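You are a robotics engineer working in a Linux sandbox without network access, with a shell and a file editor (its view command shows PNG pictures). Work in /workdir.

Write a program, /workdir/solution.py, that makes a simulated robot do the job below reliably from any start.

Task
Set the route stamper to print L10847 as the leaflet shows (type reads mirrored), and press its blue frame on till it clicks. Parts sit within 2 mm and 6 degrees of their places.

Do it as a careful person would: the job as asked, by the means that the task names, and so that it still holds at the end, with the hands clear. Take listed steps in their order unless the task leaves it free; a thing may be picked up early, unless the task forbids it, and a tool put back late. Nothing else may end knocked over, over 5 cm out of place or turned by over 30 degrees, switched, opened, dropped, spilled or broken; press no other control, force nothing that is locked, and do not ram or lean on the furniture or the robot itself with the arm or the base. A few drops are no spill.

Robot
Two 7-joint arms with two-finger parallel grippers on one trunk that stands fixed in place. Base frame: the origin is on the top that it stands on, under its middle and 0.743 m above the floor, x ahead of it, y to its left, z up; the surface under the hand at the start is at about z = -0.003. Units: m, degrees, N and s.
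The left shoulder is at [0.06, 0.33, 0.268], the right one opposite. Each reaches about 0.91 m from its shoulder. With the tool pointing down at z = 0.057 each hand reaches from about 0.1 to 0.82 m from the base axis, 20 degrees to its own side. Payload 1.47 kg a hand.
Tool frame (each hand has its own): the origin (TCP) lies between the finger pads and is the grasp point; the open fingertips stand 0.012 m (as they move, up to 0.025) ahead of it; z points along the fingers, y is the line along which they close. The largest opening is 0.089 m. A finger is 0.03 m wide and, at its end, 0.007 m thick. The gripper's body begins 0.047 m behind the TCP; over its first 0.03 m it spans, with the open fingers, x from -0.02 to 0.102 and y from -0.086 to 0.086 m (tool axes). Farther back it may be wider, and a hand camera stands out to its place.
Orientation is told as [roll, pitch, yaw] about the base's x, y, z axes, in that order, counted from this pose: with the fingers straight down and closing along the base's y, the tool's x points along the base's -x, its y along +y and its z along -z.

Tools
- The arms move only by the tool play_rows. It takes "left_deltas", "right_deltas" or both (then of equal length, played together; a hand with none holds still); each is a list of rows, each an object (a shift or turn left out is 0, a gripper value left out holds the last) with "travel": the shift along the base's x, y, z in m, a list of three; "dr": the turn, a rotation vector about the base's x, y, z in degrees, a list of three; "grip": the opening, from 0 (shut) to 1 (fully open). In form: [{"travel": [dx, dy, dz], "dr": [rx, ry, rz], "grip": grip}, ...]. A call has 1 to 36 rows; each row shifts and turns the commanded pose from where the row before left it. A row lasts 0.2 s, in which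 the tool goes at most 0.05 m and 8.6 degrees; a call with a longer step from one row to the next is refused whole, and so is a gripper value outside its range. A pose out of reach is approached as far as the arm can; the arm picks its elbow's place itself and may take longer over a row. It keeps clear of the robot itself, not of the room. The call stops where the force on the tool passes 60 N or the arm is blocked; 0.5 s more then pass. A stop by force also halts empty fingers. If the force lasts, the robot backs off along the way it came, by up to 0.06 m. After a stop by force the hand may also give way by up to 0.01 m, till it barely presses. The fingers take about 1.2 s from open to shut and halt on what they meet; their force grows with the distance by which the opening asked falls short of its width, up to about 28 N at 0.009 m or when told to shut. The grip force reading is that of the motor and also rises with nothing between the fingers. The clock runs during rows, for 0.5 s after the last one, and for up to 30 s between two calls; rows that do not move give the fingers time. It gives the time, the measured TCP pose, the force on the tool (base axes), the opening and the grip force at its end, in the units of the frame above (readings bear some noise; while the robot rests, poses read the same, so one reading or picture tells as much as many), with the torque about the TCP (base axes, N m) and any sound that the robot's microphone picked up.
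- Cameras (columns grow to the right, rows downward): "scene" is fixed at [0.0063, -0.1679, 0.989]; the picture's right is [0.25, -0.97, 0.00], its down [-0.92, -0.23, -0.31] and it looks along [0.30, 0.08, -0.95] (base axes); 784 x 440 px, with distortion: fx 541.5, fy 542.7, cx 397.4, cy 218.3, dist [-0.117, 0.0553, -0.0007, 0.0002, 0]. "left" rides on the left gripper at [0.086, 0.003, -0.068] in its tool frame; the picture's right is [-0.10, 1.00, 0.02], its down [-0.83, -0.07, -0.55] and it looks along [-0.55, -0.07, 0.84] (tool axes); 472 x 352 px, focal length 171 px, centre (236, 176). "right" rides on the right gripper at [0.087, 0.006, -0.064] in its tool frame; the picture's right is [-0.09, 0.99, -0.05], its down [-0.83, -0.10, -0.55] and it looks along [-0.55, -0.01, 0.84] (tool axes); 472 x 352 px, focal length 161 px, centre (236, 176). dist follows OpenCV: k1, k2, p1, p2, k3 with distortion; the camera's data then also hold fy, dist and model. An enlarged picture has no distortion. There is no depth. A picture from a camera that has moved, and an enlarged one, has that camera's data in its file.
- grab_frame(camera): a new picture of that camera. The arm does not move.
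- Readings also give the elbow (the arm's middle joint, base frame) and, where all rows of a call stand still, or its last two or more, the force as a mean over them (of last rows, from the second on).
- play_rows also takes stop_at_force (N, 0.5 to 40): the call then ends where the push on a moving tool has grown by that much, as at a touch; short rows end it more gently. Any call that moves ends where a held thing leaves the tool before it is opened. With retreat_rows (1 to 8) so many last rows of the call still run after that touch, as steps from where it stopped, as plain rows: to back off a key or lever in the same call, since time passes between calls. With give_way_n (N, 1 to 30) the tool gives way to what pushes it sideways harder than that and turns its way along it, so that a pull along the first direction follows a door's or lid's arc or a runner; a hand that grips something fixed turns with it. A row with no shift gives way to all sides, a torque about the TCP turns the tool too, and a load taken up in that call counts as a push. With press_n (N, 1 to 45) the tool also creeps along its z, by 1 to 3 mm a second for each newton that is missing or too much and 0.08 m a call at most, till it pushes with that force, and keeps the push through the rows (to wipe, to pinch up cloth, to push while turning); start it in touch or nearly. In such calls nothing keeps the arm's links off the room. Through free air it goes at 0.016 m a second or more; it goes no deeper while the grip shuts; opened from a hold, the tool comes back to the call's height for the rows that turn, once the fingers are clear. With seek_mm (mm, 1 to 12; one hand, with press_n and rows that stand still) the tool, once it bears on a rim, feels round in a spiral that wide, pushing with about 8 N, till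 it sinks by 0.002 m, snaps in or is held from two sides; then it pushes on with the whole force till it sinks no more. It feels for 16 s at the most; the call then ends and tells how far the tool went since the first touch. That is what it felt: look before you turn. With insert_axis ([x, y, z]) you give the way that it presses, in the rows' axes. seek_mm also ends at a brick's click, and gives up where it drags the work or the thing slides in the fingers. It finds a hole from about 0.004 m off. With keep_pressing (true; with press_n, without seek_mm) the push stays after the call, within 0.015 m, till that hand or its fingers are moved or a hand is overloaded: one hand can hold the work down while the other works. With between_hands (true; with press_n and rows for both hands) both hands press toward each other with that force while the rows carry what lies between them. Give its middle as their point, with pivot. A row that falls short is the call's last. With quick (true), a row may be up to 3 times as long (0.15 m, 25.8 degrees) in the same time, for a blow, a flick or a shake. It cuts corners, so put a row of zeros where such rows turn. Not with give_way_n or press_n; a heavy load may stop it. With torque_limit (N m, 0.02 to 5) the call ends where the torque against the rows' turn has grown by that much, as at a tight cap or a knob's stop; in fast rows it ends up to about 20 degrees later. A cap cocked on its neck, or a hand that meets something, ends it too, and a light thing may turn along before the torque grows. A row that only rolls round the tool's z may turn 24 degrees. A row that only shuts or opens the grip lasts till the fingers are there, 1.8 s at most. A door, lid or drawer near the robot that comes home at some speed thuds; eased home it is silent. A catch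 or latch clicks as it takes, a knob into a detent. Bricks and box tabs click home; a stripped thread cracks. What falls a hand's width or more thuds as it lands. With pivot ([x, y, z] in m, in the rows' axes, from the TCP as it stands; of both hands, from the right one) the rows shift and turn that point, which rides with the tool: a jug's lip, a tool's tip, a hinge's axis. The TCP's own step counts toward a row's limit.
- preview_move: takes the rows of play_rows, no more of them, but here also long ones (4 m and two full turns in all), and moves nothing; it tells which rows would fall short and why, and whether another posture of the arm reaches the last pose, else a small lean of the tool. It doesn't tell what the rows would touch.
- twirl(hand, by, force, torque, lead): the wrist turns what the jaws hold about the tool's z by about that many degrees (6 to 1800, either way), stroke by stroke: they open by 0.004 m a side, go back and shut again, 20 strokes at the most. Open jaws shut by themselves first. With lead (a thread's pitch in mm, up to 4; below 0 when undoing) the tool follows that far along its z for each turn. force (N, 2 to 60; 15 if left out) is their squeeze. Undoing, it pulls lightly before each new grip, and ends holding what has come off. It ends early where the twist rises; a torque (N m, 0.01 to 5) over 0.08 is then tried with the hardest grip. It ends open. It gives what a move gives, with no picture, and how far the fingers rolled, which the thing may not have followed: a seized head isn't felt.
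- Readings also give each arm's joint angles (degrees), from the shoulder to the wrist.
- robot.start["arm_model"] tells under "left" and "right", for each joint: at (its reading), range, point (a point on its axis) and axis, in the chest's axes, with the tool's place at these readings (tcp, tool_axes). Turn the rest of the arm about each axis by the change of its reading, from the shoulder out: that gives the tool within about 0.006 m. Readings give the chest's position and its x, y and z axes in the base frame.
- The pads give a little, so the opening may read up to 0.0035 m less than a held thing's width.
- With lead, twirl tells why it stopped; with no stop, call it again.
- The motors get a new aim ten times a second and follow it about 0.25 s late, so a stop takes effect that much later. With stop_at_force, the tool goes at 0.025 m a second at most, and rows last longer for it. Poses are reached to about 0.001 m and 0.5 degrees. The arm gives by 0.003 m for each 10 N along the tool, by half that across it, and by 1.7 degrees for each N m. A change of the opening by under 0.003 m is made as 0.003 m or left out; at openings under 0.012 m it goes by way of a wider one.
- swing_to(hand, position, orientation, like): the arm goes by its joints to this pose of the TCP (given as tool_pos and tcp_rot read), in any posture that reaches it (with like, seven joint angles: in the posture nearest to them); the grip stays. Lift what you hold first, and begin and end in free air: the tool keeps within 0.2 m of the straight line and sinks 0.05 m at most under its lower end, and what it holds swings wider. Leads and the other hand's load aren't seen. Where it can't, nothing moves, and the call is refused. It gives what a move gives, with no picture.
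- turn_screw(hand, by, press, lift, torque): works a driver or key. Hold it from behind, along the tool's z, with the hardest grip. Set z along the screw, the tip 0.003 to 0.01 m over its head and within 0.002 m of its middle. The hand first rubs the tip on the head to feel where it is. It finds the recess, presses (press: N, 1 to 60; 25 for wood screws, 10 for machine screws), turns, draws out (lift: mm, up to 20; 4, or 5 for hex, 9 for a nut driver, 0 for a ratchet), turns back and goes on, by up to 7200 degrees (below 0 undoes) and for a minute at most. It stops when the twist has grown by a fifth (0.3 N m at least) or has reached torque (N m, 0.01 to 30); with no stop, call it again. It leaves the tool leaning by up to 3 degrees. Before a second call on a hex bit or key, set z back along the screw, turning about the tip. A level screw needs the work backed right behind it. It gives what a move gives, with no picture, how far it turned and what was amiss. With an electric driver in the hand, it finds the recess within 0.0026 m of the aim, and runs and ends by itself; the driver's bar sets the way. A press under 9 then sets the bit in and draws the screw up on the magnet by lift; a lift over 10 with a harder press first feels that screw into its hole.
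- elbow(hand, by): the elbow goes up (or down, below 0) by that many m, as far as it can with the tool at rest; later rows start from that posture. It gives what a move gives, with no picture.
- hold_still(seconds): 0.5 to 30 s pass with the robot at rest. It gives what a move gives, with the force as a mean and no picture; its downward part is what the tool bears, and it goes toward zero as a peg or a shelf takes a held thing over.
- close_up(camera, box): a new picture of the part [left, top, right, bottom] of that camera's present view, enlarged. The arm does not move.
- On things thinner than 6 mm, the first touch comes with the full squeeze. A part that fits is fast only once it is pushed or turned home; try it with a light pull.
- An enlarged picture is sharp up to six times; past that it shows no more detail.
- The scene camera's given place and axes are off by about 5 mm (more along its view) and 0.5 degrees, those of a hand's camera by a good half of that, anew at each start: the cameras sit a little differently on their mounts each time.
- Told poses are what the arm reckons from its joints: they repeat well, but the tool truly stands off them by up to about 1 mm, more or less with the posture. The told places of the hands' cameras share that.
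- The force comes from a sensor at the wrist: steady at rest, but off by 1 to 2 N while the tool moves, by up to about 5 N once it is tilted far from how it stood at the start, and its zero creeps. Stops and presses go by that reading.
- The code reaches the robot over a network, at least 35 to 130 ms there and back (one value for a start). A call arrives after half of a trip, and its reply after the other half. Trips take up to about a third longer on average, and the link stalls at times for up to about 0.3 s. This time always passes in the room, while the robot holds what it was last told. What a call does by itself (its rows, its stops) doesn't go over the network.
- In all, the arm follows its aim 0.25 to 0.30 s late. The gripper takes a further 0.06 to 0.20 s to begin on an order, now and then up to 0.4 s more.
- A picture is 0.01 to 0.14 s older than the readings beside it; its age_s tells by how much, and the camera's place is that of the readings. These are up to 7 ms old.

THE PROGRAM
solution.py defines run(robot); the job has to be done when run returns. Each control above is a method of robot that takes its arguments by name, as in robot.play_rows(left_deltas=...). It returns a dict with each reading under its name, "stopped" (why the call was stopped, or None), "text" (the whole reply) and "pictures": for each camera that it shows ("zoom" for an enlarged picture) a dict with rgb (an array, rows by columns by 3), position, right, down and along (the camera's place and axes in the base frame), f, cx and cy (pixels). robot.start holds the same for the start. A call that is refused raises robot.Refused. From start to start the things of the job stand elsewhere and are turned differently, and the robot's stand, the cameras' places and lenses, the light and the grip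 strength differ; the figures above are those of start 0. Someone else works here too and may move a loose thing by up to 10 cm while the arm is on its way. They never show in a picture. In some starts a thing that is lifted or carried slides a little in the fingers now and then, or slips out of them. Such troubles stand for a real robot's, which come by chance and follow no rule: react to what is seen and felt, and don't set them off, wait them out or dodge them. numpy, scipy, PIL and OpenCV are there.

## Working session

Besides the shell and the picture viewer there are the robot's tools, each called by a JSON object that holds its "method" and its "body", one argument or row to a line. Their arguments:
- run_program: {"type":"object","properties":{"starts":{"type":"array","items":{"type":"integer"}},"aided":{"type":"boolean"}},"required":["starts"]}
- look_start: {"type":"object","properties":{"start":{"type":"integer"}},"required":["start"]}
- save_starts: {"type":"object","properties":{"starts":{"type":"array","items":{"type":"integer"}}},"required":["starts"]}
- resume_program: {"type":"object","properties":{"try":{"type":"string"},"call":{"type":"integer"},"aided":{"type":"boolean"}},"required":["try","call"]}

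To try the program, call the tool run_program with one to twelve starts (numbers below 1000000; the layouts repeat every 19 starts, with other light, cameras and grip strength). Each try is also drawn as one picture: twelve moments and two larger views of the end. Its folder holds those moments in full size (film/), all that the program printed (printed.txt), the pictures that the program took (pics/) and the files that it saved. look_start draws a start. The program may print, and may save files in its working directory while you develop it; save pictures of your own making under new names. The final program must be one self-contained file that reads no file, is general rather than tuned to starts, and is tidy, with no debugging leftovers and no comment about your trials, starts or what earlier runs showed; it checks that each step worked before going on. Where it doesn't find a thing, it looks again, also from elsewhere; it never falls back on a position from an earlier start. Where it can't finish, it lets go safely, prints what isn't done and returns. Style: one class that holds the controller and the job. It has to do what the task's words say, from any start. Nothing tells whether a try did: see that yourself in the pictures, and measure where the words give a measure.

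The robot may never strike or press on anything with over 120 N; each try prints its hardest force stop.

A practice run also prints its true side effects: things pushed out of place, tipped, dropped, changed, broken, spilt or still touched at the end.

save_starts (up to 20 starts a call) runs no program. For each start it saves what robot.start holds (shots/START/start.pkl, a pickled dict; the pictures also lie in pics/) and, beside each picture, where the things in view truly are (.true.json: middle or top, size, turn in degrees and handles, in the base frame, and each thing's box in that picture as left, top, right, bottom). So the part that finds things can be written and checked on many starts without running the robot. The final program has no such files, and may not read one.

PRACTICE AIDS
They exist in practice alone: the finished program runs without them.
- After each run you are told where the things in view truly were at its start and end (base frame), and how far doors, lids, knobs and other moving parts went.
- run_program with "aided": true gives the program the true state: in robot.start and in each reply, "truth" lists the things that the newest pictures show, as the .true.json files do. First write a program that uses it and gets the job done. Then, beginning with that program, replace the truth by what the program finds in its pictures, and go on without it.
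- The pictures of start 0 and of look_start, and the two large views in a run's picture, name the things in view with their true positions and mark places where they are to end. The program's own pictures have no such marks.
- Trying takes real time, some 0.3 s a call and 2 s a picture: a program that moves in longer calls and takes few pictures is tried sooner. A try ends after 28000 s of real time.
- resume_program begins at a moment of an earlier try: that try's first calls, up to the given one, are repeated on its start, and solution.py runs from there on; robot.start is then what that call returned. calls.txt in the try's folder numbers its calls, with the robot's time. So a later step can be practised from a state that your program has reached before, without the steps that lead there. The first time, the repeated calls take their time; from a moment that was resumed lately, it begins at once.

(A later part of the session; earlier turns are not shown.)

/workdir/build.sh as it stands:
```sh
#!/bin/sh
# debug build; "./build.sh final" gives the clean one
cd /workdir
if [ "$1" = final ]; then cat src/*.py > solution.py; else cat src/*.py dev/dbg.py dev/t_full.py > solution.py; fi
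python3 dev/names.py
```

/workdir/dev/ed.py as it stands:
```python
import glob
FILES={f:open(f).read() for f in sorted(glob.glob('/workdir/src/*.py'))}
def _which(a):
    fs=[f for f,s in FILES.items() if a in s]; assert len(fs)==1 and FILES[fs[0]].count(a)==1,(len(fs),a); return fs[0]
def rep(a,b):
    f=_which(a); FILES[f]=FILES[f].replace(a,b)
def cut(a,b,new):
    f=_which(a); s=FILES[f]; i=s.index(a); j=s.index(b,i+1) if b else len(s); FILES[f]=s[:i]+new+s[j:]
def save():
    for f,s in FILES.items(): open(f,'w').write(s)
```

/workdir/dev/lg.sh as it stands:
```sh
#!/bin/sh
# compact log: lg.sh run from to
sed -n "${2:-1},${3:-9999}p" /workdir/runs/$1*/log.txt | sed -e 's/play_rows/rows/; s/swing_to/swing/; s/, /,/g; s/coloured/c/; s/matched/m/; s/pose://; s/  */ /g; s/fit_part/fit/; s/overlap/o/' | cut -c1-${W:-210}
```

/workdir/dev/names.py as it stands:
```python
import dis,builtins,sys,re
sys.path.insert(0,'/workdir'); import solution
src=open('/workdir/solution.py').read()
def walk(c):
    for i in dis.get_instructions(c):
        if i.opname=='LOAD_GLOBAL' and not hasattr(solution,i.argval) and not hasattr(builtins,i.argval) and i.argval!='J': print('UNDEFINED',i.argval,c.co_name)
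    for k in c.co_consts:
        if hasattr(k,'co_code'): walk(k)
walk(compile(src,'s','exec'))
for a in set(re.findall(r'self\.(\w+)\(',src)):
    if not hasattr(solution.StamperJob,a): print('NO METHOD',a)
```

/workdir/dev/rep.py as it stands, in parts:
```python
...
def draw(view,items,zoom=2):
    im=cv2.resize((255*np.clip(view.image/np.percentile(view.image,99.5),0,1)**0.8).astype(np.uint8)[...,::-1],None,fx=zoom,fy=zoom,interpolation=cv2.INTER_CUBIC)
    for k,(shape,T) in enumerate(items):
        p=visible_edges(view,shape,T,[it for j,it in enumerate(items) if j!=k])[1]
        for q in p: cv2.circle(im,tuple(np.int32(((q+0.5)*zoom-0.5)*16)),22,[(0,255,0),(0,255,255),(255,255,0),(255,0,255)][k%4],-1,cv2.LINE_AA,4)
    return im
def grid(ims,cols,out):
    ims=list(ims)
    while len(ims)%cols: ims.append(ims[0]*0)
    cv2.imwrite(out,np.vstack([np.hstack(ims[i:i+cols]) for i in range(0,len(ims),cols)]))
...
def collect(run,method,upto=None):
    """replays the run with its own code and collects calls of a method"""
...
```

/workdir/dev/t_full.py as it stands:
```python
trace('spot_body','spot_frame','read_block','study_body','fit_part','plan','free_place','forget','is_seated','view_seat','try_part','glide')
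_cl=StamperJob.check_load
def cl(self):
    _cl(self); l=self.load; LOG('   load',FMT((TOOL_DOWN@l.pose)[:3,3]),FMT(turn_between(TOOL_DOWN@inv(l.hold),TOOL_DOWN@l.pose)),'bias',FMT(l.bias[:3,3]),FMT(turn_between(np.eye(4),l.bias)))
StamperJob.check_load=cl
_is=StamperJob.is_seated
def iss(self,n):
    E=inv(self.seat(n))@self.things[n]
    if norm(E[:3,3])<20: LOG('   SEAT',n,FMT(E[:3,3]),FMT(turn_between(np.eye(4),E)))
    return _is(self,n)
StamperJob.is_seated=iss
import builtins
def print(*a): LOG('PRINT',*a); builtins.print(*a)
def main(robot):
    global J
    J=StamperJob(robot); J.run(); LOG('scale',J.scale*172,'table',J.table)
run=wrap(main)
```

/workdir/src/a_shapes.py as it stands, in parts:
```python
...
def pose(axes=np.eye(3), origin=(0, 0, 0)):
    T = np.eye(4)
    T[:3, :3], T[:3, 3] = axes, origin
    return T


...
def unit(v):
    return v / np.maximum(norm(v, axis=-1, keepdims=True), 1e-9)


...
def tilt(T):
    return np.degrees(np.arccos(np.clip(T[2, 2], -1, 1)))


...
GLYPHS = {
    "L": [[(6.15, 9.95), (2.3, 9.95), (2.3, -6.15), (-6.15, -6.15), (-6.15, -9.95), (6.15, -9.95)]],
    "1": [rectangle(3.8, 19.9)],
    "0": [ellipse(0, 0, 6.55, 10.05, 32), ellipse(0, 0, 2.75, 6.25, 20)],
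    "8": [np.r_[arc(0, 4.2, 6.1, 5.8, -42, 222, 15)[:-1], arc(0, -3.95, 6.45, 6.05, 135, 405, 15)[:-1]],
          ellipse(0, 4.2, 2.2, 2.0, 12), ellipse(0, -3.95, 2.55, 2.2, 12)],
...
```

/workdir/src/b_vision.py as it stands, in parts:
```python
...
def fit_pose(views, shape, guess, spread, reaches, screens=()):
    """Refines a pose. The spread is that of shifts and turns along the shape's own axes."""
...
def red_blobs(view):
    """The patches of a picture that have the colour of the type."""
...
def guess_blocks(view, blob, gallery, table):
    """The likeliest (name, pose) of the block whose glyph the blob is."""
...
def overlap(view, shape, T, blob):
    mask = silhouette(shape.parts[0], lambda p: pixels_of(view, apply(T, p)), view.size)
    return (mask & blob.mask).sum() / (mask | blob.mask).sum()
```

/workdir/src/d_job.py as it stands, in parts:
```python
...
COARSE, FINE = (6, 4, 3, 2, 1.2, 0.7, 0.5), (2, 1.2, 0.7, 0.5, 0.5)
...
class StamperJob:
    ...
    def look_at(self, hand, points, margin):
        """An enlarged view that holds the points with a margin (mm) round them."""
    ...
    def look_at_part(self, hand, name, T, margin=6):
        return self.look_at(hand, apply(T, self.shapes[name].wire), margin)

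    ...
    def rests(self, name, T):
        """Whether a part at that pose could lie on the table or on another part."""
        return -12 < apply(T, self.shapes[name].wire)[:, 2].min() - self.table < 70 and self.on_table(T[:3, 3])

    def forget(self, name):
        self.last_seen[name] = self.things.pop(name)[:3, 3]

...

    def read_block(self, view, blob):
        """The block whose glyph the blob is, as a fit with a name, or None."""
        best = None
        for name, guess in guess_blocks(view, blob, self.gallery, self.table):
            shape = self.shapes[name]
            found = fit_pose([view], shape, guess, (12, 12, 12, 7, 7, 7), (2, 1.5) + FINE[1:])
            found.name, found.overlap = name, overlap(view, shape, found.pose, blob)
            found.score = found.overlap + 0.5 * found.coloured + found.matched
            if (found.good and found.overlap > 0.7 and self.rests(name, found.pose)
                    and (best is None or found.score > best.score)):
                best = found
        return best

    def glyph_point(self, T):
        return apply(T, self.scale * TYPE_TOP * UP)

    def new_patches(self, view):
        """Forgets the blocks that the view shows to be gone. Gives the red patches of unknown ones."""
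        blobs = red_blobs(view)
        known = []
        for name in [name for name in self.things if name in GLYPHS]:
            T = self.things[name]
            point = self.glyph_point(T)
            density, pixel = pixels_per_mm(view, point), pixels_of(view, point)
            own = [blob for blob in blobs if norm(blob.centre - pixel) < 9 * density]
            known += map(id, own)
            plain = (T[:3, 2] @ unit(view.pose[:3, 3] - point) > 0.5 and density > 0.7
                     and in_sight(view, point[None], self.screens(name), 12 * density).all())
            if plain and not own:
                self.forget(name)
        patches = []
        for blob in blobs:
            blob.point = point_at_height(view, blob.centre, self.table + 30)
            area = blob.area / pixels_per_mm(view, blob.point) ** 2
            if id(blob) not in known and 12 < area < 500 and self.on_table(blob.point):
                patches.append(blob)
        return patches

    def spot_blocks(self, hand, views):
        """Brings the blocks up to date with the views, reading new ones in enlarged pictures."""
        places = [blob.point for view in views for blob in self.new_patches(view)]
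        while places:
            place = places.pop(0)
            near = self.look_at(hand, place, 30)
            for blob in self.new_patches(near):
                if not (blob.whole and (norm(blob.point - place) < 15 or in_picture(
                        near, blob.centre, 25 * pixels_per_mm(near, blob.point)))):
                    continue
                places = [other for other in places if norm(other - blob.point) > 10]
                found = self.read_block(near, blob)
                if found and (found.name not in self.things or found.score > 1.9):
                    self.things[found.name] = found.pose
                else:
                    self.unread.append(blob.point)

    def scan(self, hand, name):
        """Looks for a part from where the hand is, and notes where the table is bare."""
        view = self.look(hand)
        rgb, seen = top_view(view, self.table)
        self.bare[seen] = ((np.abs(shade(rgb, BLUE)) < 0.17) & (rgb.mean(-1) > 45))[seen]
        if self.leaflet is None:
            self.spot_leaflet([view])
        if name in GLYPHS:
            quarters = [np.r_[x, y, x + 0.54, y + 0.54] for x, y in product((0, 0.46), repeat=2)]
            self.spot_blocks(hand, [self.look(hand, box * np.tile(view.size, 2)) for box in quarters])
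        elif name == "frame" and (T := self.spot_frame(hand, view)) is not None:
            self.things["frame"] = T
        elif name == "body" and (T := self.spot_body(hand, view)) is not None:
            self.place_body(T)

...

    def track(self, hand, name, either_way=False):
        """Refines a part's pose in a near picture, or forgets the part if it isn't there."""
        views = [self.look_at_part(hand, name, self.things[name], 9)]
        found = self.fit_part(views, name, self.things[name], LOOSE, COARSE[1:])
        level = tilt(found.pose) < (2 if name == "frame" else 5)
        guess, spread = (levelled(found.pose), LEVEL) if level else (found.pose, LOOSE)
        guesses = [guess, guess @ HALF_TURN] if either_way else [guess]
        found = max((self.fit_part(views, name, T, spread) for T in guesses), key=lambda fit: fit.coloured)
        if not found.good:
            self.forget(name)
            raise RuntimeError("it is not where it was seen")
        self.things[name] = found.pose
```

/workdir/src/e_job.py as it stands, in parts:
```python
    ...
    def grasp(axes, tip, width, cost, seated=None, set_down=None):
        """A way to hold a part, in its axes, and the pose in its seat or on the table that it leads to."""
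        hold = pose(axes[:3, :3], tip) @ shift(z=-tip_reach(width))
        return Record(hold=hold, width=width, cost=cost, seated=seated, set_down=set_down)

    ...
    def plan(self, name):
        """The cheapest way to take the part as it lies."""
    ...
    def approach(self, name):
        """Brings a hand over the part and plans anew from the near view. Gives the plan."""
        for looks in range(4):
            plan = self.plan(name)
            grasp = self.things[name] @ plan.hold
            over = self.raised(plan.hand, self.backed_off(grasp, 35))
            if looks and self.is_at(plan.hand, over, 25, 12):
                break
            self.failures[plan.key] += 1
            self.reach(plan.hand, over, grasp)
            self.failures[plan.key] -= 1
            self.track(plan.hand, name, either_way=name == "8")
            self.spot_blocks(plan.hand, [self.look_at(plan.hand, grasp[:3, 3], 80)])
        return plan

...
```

View /workdir/v/a.png

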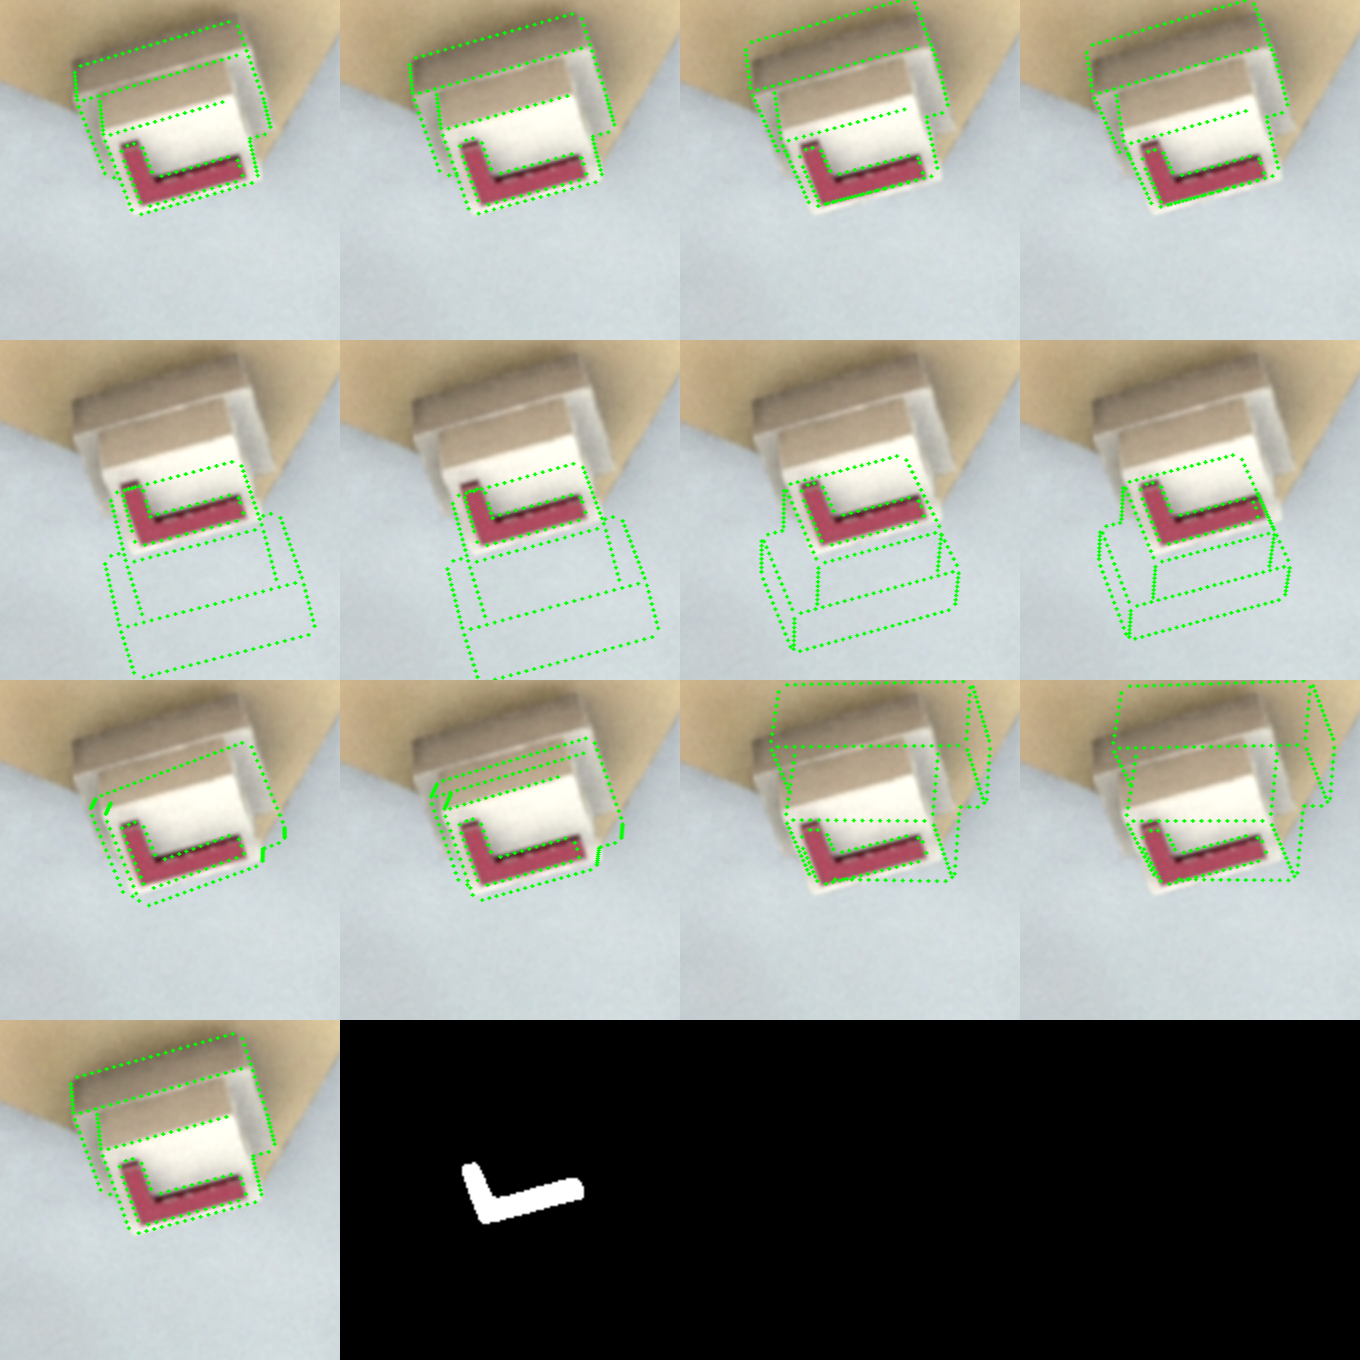

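```bash
cd /workdir && python3 - <<'EOF'
exec(open('/workdir/dev/ed.py').read())
cut("    def read_block(","    def glyph_point",'''    def read_block(self, view, blob, *hints):
        """The block whose glyph the blob is, as a fit with a name, or None. Hints are (name, pose)."""
        readings = []
        for name, guess in [*guess_blocks(view, blob, self.gallery, self.table), *hints]:
            shape = self.shapes[name]
            found = fit_pose([view], shape, guess, (12, 12, 12, 7, 7, 7), (2, 1.5) + FINE[1:])
            found.name, found.overlap = name, overlap(view, shape, found.pose, blob)
            found.score = found.overlap + 2 * found.matched + 0.1 * (tilt(found.pose) < 5)
            if found.good and found.overlap > 0.68 and self.rests(name, found.pose):
                readings.append(found)
        return max(readings, key=lambda found: found.score, default=None)

''')
rep("found.score > 1.9","found.score > 2.25")
rep("""    def track(self, hand, name, either_way=False):""",'''    def read_again(self, hand, name):
        """Makes sure from near of what a block shows and of how it lies."""
        T = self.things[name]
        view = self.look_at_part(hand, name, T, 12)
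        for blob in red_blobs(view):
            if blob.whole and overlap(view, self.shapes[name], T, blob) > 0.1:
                found = self.read_block(view, blob, (name, T))
                if found and found.pose[:3, 2] @ unit(view.pose[:3, 3] - T[:3, 3]) > 0.5:
                    self.forget(name)
                    self.things[found.name] = found.pose
                break
        if name not in self.things:
            raise RuntimeError("another block stands in its place")

    def track(self, hand, name, either_way=False):''')
rep("""            self.track(plan.hand, name, either_way=name == "8")
            self.spot_blocks(plan.hand, [self.look_at(plan.hand, grasp[:3, 3], 80)])
""","""            if name in GLYPHS:
                self.read_again(plan.hand, name)
            self.track(plan.hand, name, either_way=name == "8")
            self.spot_blocks(plan.hand, [self.look_at(plan.hand, grasp[:3, 3], 80)], name)
""")
rep("    def new_patches(self, view):","    def new_patches(self, view, *sure):")
rep("            if plain and not own:","            if plain and not own and name not in (*sure, *self.done):")
rep("    def spot_blocks(self, hand, views):","    def spot_blocks(self, hand, views, *sure):")
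rep("for blob in self.new_patches(view)]","for blob in self.new_patches(view, *sure)]")
rep("for blob in self.new_patches(near):","for blob in self.new_patches(near, *sure):")
save()
EOF
./build.sh
```

```text
(no output)
```

{"method": "run_program", "body": {
  "starts": [3],
  "aided": true
}}

```text
start 3: the program ran to its end; ended at 385 s after 343 calls; force stops 0; side effects: none; picture: runs/012_start3/film.png
truly, at the start (base frame, m): route stamper body middle [0.325, -0.055, 0.019], turned -95.0 degrees; figure four type block middle [0.215, 0.224, 0.02], turned 148.0 degrees; figure zero type block middle [0.226, 0.084, 0.02], turned 16.0 degrees; figure seven type block middle [0.299, 0.241, 0.02], turned 83.0 degrees; figure one type block middle [0.317, 0.174, 0.02], turned 90.0 degrees; letter l type block middle [0.4, 0.251, 0.02], turned 52.0 degrees; figure eight type block middle [0.414, 0.117, 0.02], turned -64.0 degrees; blue locking frame middle [0.324, -0.272, 0.018], turned -88.0 degrees; figure three type block middle [0.384, 0.187, 0.02], turned -81.0 degrees; type board middle [0.308, 0.176, 0.001], turned -81.0 degrees; route stamper leaflet middle [0.566, 0.02, 0.129], turned -81.0 degrees; figure six type block middle [0.317, 0.123, 0.02], turned -84.0 degrees; letter h type block middle [0.233, 0.164, 0.02], turned -81.0 degrees; frame rest middle [0.324, -0.272, 0.005], turned -88.0 degrees
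truly, at the end (base frame, m): route stamper body middle [0.326, -0.058, 0.019], turned -95.0 degrees; figure four type block middle [0.33, -0.024, 0.035], turned -95.0 degrees; figure zero type block middle [0.325, -0.068, 0.035], turned 85.0 degrees; figure seven type block middle [0.331, -0.003, 0.035], turned -95.0 degrees; figure one type block middle [0.323, -0.09, 0.035], turned -95.0 degrees; letter l type block middle [0.321, -0.112, 0.035], turned -95.0 degrees; figure eight type block middle [0.328, -0.046, 0.035], turned -95.0 degrees; blue locking frame middle [0.481, -0.28, 0.001], turned 180.0 degrees; frame rest middle [0.324, -0.272, 0.005], turned -88.0 degrees; small orange t-shirt middle [0.644, -0.408, 0.026], its own corners (two of the hem, then the upper outer ends) [[0.648, -0.484, -0.002], [0.618, -0.437, -0.002], [0.661, -0.358, -0.002], [0.727, -0.423, -0.002]], the middle of its top edge [0.607, -0.341, 0.003], 21% lying open; figure three type block middle [0.384, 0.187, 0.02], turned -81.0 degrees; route stamper leaflet middle [0.566, 0.02, 0.129], turned -81.0 degrees; figure six type block middle [0.317, 0.123, 0.02], turned -84.0 degrees; letter h type block middle [0.233, 0.164, 0.02], turned -81.0 degrees; type board middle [0.308, 0.176, 0.001], turned -81.0 degrees
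Stopped: the body is not to be found. Not set: the frame.
```

```bash
cd /workdir && dev/lg.sh 012 | grep -n "SEAT\|fit body\|load \|fit 8" | cut -c1-130; n=$(grep -n "spot_frame" runs/012*/log.txt | head -1 | cut -d: -f1); dev/lg.sh 012 $n $((n+36))
```

```text
40: load [5.15,-0.29,-38.96] [-0.54,-1.77,-0.15] bias [0.0,0.0,0.0] [0.0,0.0,0.0]
45: load [5.54,-0.09,-41.31] [-0.08,3.3,-0.13] bias [-0.23,0.0,-0.94] [0.0,1.77,0.0]
46:fit body -> {(325.4,-55.6,33.6) yaw -95.3 tilt 0.0 c:1.00 m:0.90}
50: load [5.24,0.03,-41.06] [0.13,3.21,0.02] bias [-0.23,0.0,-0.94] [0.0,1.77,0.0]
51:fit body -> {(325.6,-53.8,33.7) yaw -95.3 tilt 0.0 c:1.00 m:0.81}
59: SEAT L [-0.51,0.55,0.42] [-0.0,0.0,0.37]
79: load [5.28,0.06,-39.86] [0.09,0.07,-0.01] bias [0.0,0.0,0.0] [0.0,0.0,0.0]
84: load [5.36,0.09,-40.31] [0.1,1.03,0.06] bias [0.26,-0.0,0.05] [-0.0,-0.03,0.0]
85:fit body -> {(325.8,-54.1,33.5) yaw -95.2 tilt 0.0 c:0.99 m:0.84}
89: load [4.78,0.04,-39.68] [0.02,0.45,-0.16] bias [0.26,-0.0,0.05] [-0.0,-0.03,0.0]
90:fit body -> {(325.7,-54.0,33.5) yaw -95.2 tilt 0.0 c:0.99 m:0.87}
98: SEAT 1 [0.21,0.24,0.36] [-0.0,0.0,0.54]
118: load [5.5,-0.1,-41.23] [-0.42,0.61,-0.26] bias [0.0,0.0,0.0] [0.0,0.0,0.0]
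123: load [4.74,-0.04,-40.09] [-0.26,-0.14,-0.04] bias [0.53,-0.0,0.89] [-0.0,0.71,0.0]
124:fit body -> {(325.9,-54.6,32.8) yaw -95.1 tilt 0.0 c:0.85 m:0.75}
128: load [4.62,-0.03,-40.06] [-0.21,-0.15,-0.12] bias [0.53,-0.0,0.89] [-0.0,0.71,0.0]
129:fit body -> {(325.6,-54.4,32.9) yaw -95.1 tilt 0.0 c:0.82 m:0.77}
137: SEAT 0 [1.14,0.95,0.19] [-0.0,0.0,-0.17]
147:fit 8 -> {(414.9,115.9,4.9) yaw -64.4 tilt 0.4 c:0.83 m:0.86}
148:fit 8 -> {(415.0,115.9,4.7) yaw -64.4 tilt 0.0 c:0.81 m:0.86}
149:fit 8 -> {(414.9,115.9,4.8) yaw 115.6 tilt 0.0 c:0.47 m:0.77}
154:fit 8 -> {(415.0,116.3,5.0) yaw -64.4 tilt 0.5 c:0.74 m:0.82}
155:fit 8 -> {(414.9,116.3,4.9) yaw -64.5 tilt 0.0 c:0.75 m:0.79}
157:fit 8 -> {(415.2,116.3,4.8) yaw -64.5 tilt 0.3 c:0.76 m:0.74}
158: load [6.83,0.04,-40.36] [0.01,-0.25,-0.08] bias [0.0,0.0,0.0] [0.0,0.0,0.0]
162:fit 8 -> {(327.1,-43.4,64.6) yaw -94.9 tilt 0.1 c:0.62 m:0.59}
163: load [6.75,-0.04,-40.12] [-0.12,0.32,-0.15] bias [0.17,-0.0,0.02] [-0.0,0.24,-0.0]
164:fit body -> {(326.4,-55.8,33.6) yaw -95.2 tilt 0.0 c:0.78 m:0.72}
167:fit 8 -> {(327.5,-45.2,43.1) yaw -94.9 tilt 0.2 c:0.68 m:0.68}
168: load [6.9,-0.04,-40.45] [-0.17,0.61,-0.2] bias [0.17,-0.0,0.02] [-0.0,0.24,-0.0]
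169:fit body -> {(326.4,-55.6,33.6) yaw -95.2 tilt 0.0 c:0.79 m:0.71}
175:fit 8 -> {(327.8,-45.2,20.7) yaw -95.4 tilt 1.1 c:0.83 m:0.86}
176:fit 8 -> {(327.8,-44.2,21.1) yaw -95.5 tilt 0.0 c:0.81 m:0.86}
177: SEAT 8 [-0.46,0.37,0.5] [-0.0,0.01,-0.3]
198: load [6.03,0.01,-41.29] [0.2,0.44,0.21] bias [0.0,0.0,0.0] [0.0,0.0,0.0]
203: load [5.54,-0.04,-40.37] [0.15,0.12,0.1] bias [-0.52,-0.0,0.97] [-0.0,-0.44,-0.0]
204:fit body -> {(326.9,-56.1,33.4) yaw -94.8 tilt 0.0 c:0.85 m:0.79}
208: load [5.34,-0.0,-40.17] [0.15,-0.01,0.15] bias [-0.52,-0.0,0.97] [-0.0,-0.44,-0.0]
209:fit body -> {(326.8,-56.1,33.6) yaw -94.8 tilt 0.0 c:0.82 m:0.79}
217: SEAT 4 [0.13,0.61,-0.26] [-0.0,0.01,-0.34]
238: load [6.15,-0.1,-40.2] [-0.55,0.6,-0.13] bias [0.0,0.0,0.0] [0.0,0.0,0.0]
243: load [5.3,-0.04,-40.03] [-0.47,0.48,-0.02] bias [-0.86,0.0,0.24] [0.0,-0.6,0.0]
244:fit body -> {(326.5,-56.6,33.1) yaw -95.3 tilt 0.0 c:0.77 m:0.75}
248: load [5.02,-0.13,-39.8] [-0.57,0.37,0.05] bias [-0.86,0.0,0.24] [0.0,-0.6,0.0]
249:fit body -> {(326.7,-56.6,33.1) yaw -95.2 tilt 0.0 c:0.70 m:0.80}
257: SEAT 7 [1.7,0.37,-0.46] [-0.0,0.01,0.06]
282: load [-0.41,-0.01,-24.39] [0.33,-0.24,0.14] bias [0.0,0.0,0.0] [0.0,0.0,0.0]
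283:fit body -> {(327.4,-58.1,33.5) yaw -94.9 tilt 0.0 c:0.53 m:0.54}
spot_frame right -> (326.8,-270.9,10.9) yaw -87.6 tilt 9.8
plan frame -> {hold:(0.0,0.0,24.0) yaw 180.0 tilt 180.0 width:50.90 cost:2.42 hand:right name:frame}
 [203] swing right 242.6 [0.303,-0.2711,0.1488] [9.8,-0.9,-87.5] [-45,-27,46,147,-153,-45,69] F [0.0,0.0,-0.4] w 0.0324 
 [204] rows right 244.3 [0.3126,-0.2706,0.0914] [9.8,-0.9,-87.5] [-54,-16,59,149,-155,-32,73] F [0.3,-0.3,-0.4] w 0.0324 
fit frame -> {(324.5,-272.8,13.5) yaw -87.5 tilt 0.3 c:0.80 m:0.80}
fit frame -> {(324.5,-272.8,13.7) yaw -87.5 tilt 0.0 c:0.78 m:0.78}
plan frame -> {hold:(0.0,0.0,24.0) yaw 180.0 tilt 180.0 width:50.90 cost:0.97 hand:right name:frame}
 [207] rows right 246.8 [0.3127,-0.2707,0.0915] [9.8,-0.9,-87.5] [-54,-16,59,149,-155,-32,73] F [0.0,0.0,-0.4] w 0.0615 
 [208] rows right 248.3 [0.3247,-0.2727,0.0847] [0.1,0.2,-87.4] [-99,-15,102,139,-157,-40,72] F [0.1,-0.1,-0.3] w 0.0615 
 [209] rows right 251.8 [0.3243,-0.2733,0.0376] [0.1,0.2,-87.4] [-114,-21,115,142,-144,-34,59] F [0.0,-0.2,-0.2] w 0.0615 
fit frame -> {(324.2,-272.4,13.5) yaw -87.5 tilt 0.4 c:0.80 m:0.80}
fit frame -> {(324.2,-272.3,13.5) yaw -87.5 tilt 0.0 c:0.79 m:0.79}
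 [211] rows right 253.8 [0.3243,-0.2733,0.0378] [0.1,0.2,-87.5] [-114,-21,115,142,-144,-34,59] F [0.3,-0.6,0.5] w 0.0507 
 [212] rows right 255.3 [0.3242,-0.2732,0.0891] [0.1,0.2,-87.5] [-96,-16,98,139,-155,-41,70] F [-0.2,0.1,-1.0] w 0.0507 
 [213] rows right 258.4 [0.2656,-0.0525,0.0886] [0.1,0.3,-95.2] [-71,-34,107,126,-137,-52,105] F [0.4,0.2,-0.5] w 0.0507 
glide right -> True
 [215] rows right 260.9 [0.3873,-0.0627,0.0885] [0.2,0.3,-95.2] [-97,-46,115,106,-132,-61,93] F [0.1,-0.2,-0.7] w 0.0507 
glide right -> True
fit frame -> {(388.1,-62.5,64.5) yaw -95.0 tilt 0.5 c:0.91 m:0.91}
 load [-0.41,-0.01,-24.39] [0.33,-0.24,0.14] bias [0.0,0.0,0.0] [0.0,0.0,0.0]
fit body -> {(327.4,-58.1,33.5) yaw -94.9 tilt 0.0 c:0.53 m:0.54}
forget body -> None
view_seat -> False
 [218] rows right 264.3 [0.3401,-0.0698,0.2642] [0.0,8.0,-24.3] [-98,-22,121,96,-155,-79,43] F [0.3,-0.1,-0.9] w 0.0507 
glide right -> True
spot_body right -> None
 [220] rows right 269.7 [0.3714,-0.1337,0.247] [-0.1,-17.0,115.5] [-119,-12,132,106,-153,-71,-112] F [-0.1,-0.1,-0.7] w 0.0507 
glide right -> True
spot_body right -> None
 [223] rows right 277.6 [0.3825,-0.008,0.2479] [0.1,-16.8,-99.9] [-119,-45,153,57,-172,-95,139] F [0.3,-0.2,-0.8] w 0.0507 
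glide right -> False
REFUSED swing it found no way there; nothing moved
REFUSED swing it found no way there; nothing moved
REFUSED swing it found no way there; nothing moved
REFUSED swing it found no way there; nothing moved
REFUSED swing it found no way there; nothing moved
REFUSED swing it found no way there; nothing moved
```

```bash
cd /workdir && cat > /tmp/t9.py <<'EOF'
exec(open('/workdir/dev/rep.py').read())
cs=collect('012','fit_part'); i=[k for k,c in enumerate(cs) if c.a[1]=='frame'][0]; cs=cs[i:]; j=cs[0].job
ims=[draw(v,[(j.shapes[c.a[1]],c.out.pose)],1) for c in cs for v in c.a[0]]
ims=[ims[k] for k in (1,3,4,5,6)]
cs=collect('012','spot_body'); ims+=[draw(c.a[1],[],1) for c in cs[1:5]]
grid(ims,3,'v/a.png')
EOF
python3 /tmp/t9.py
```

```text
(no output)
```

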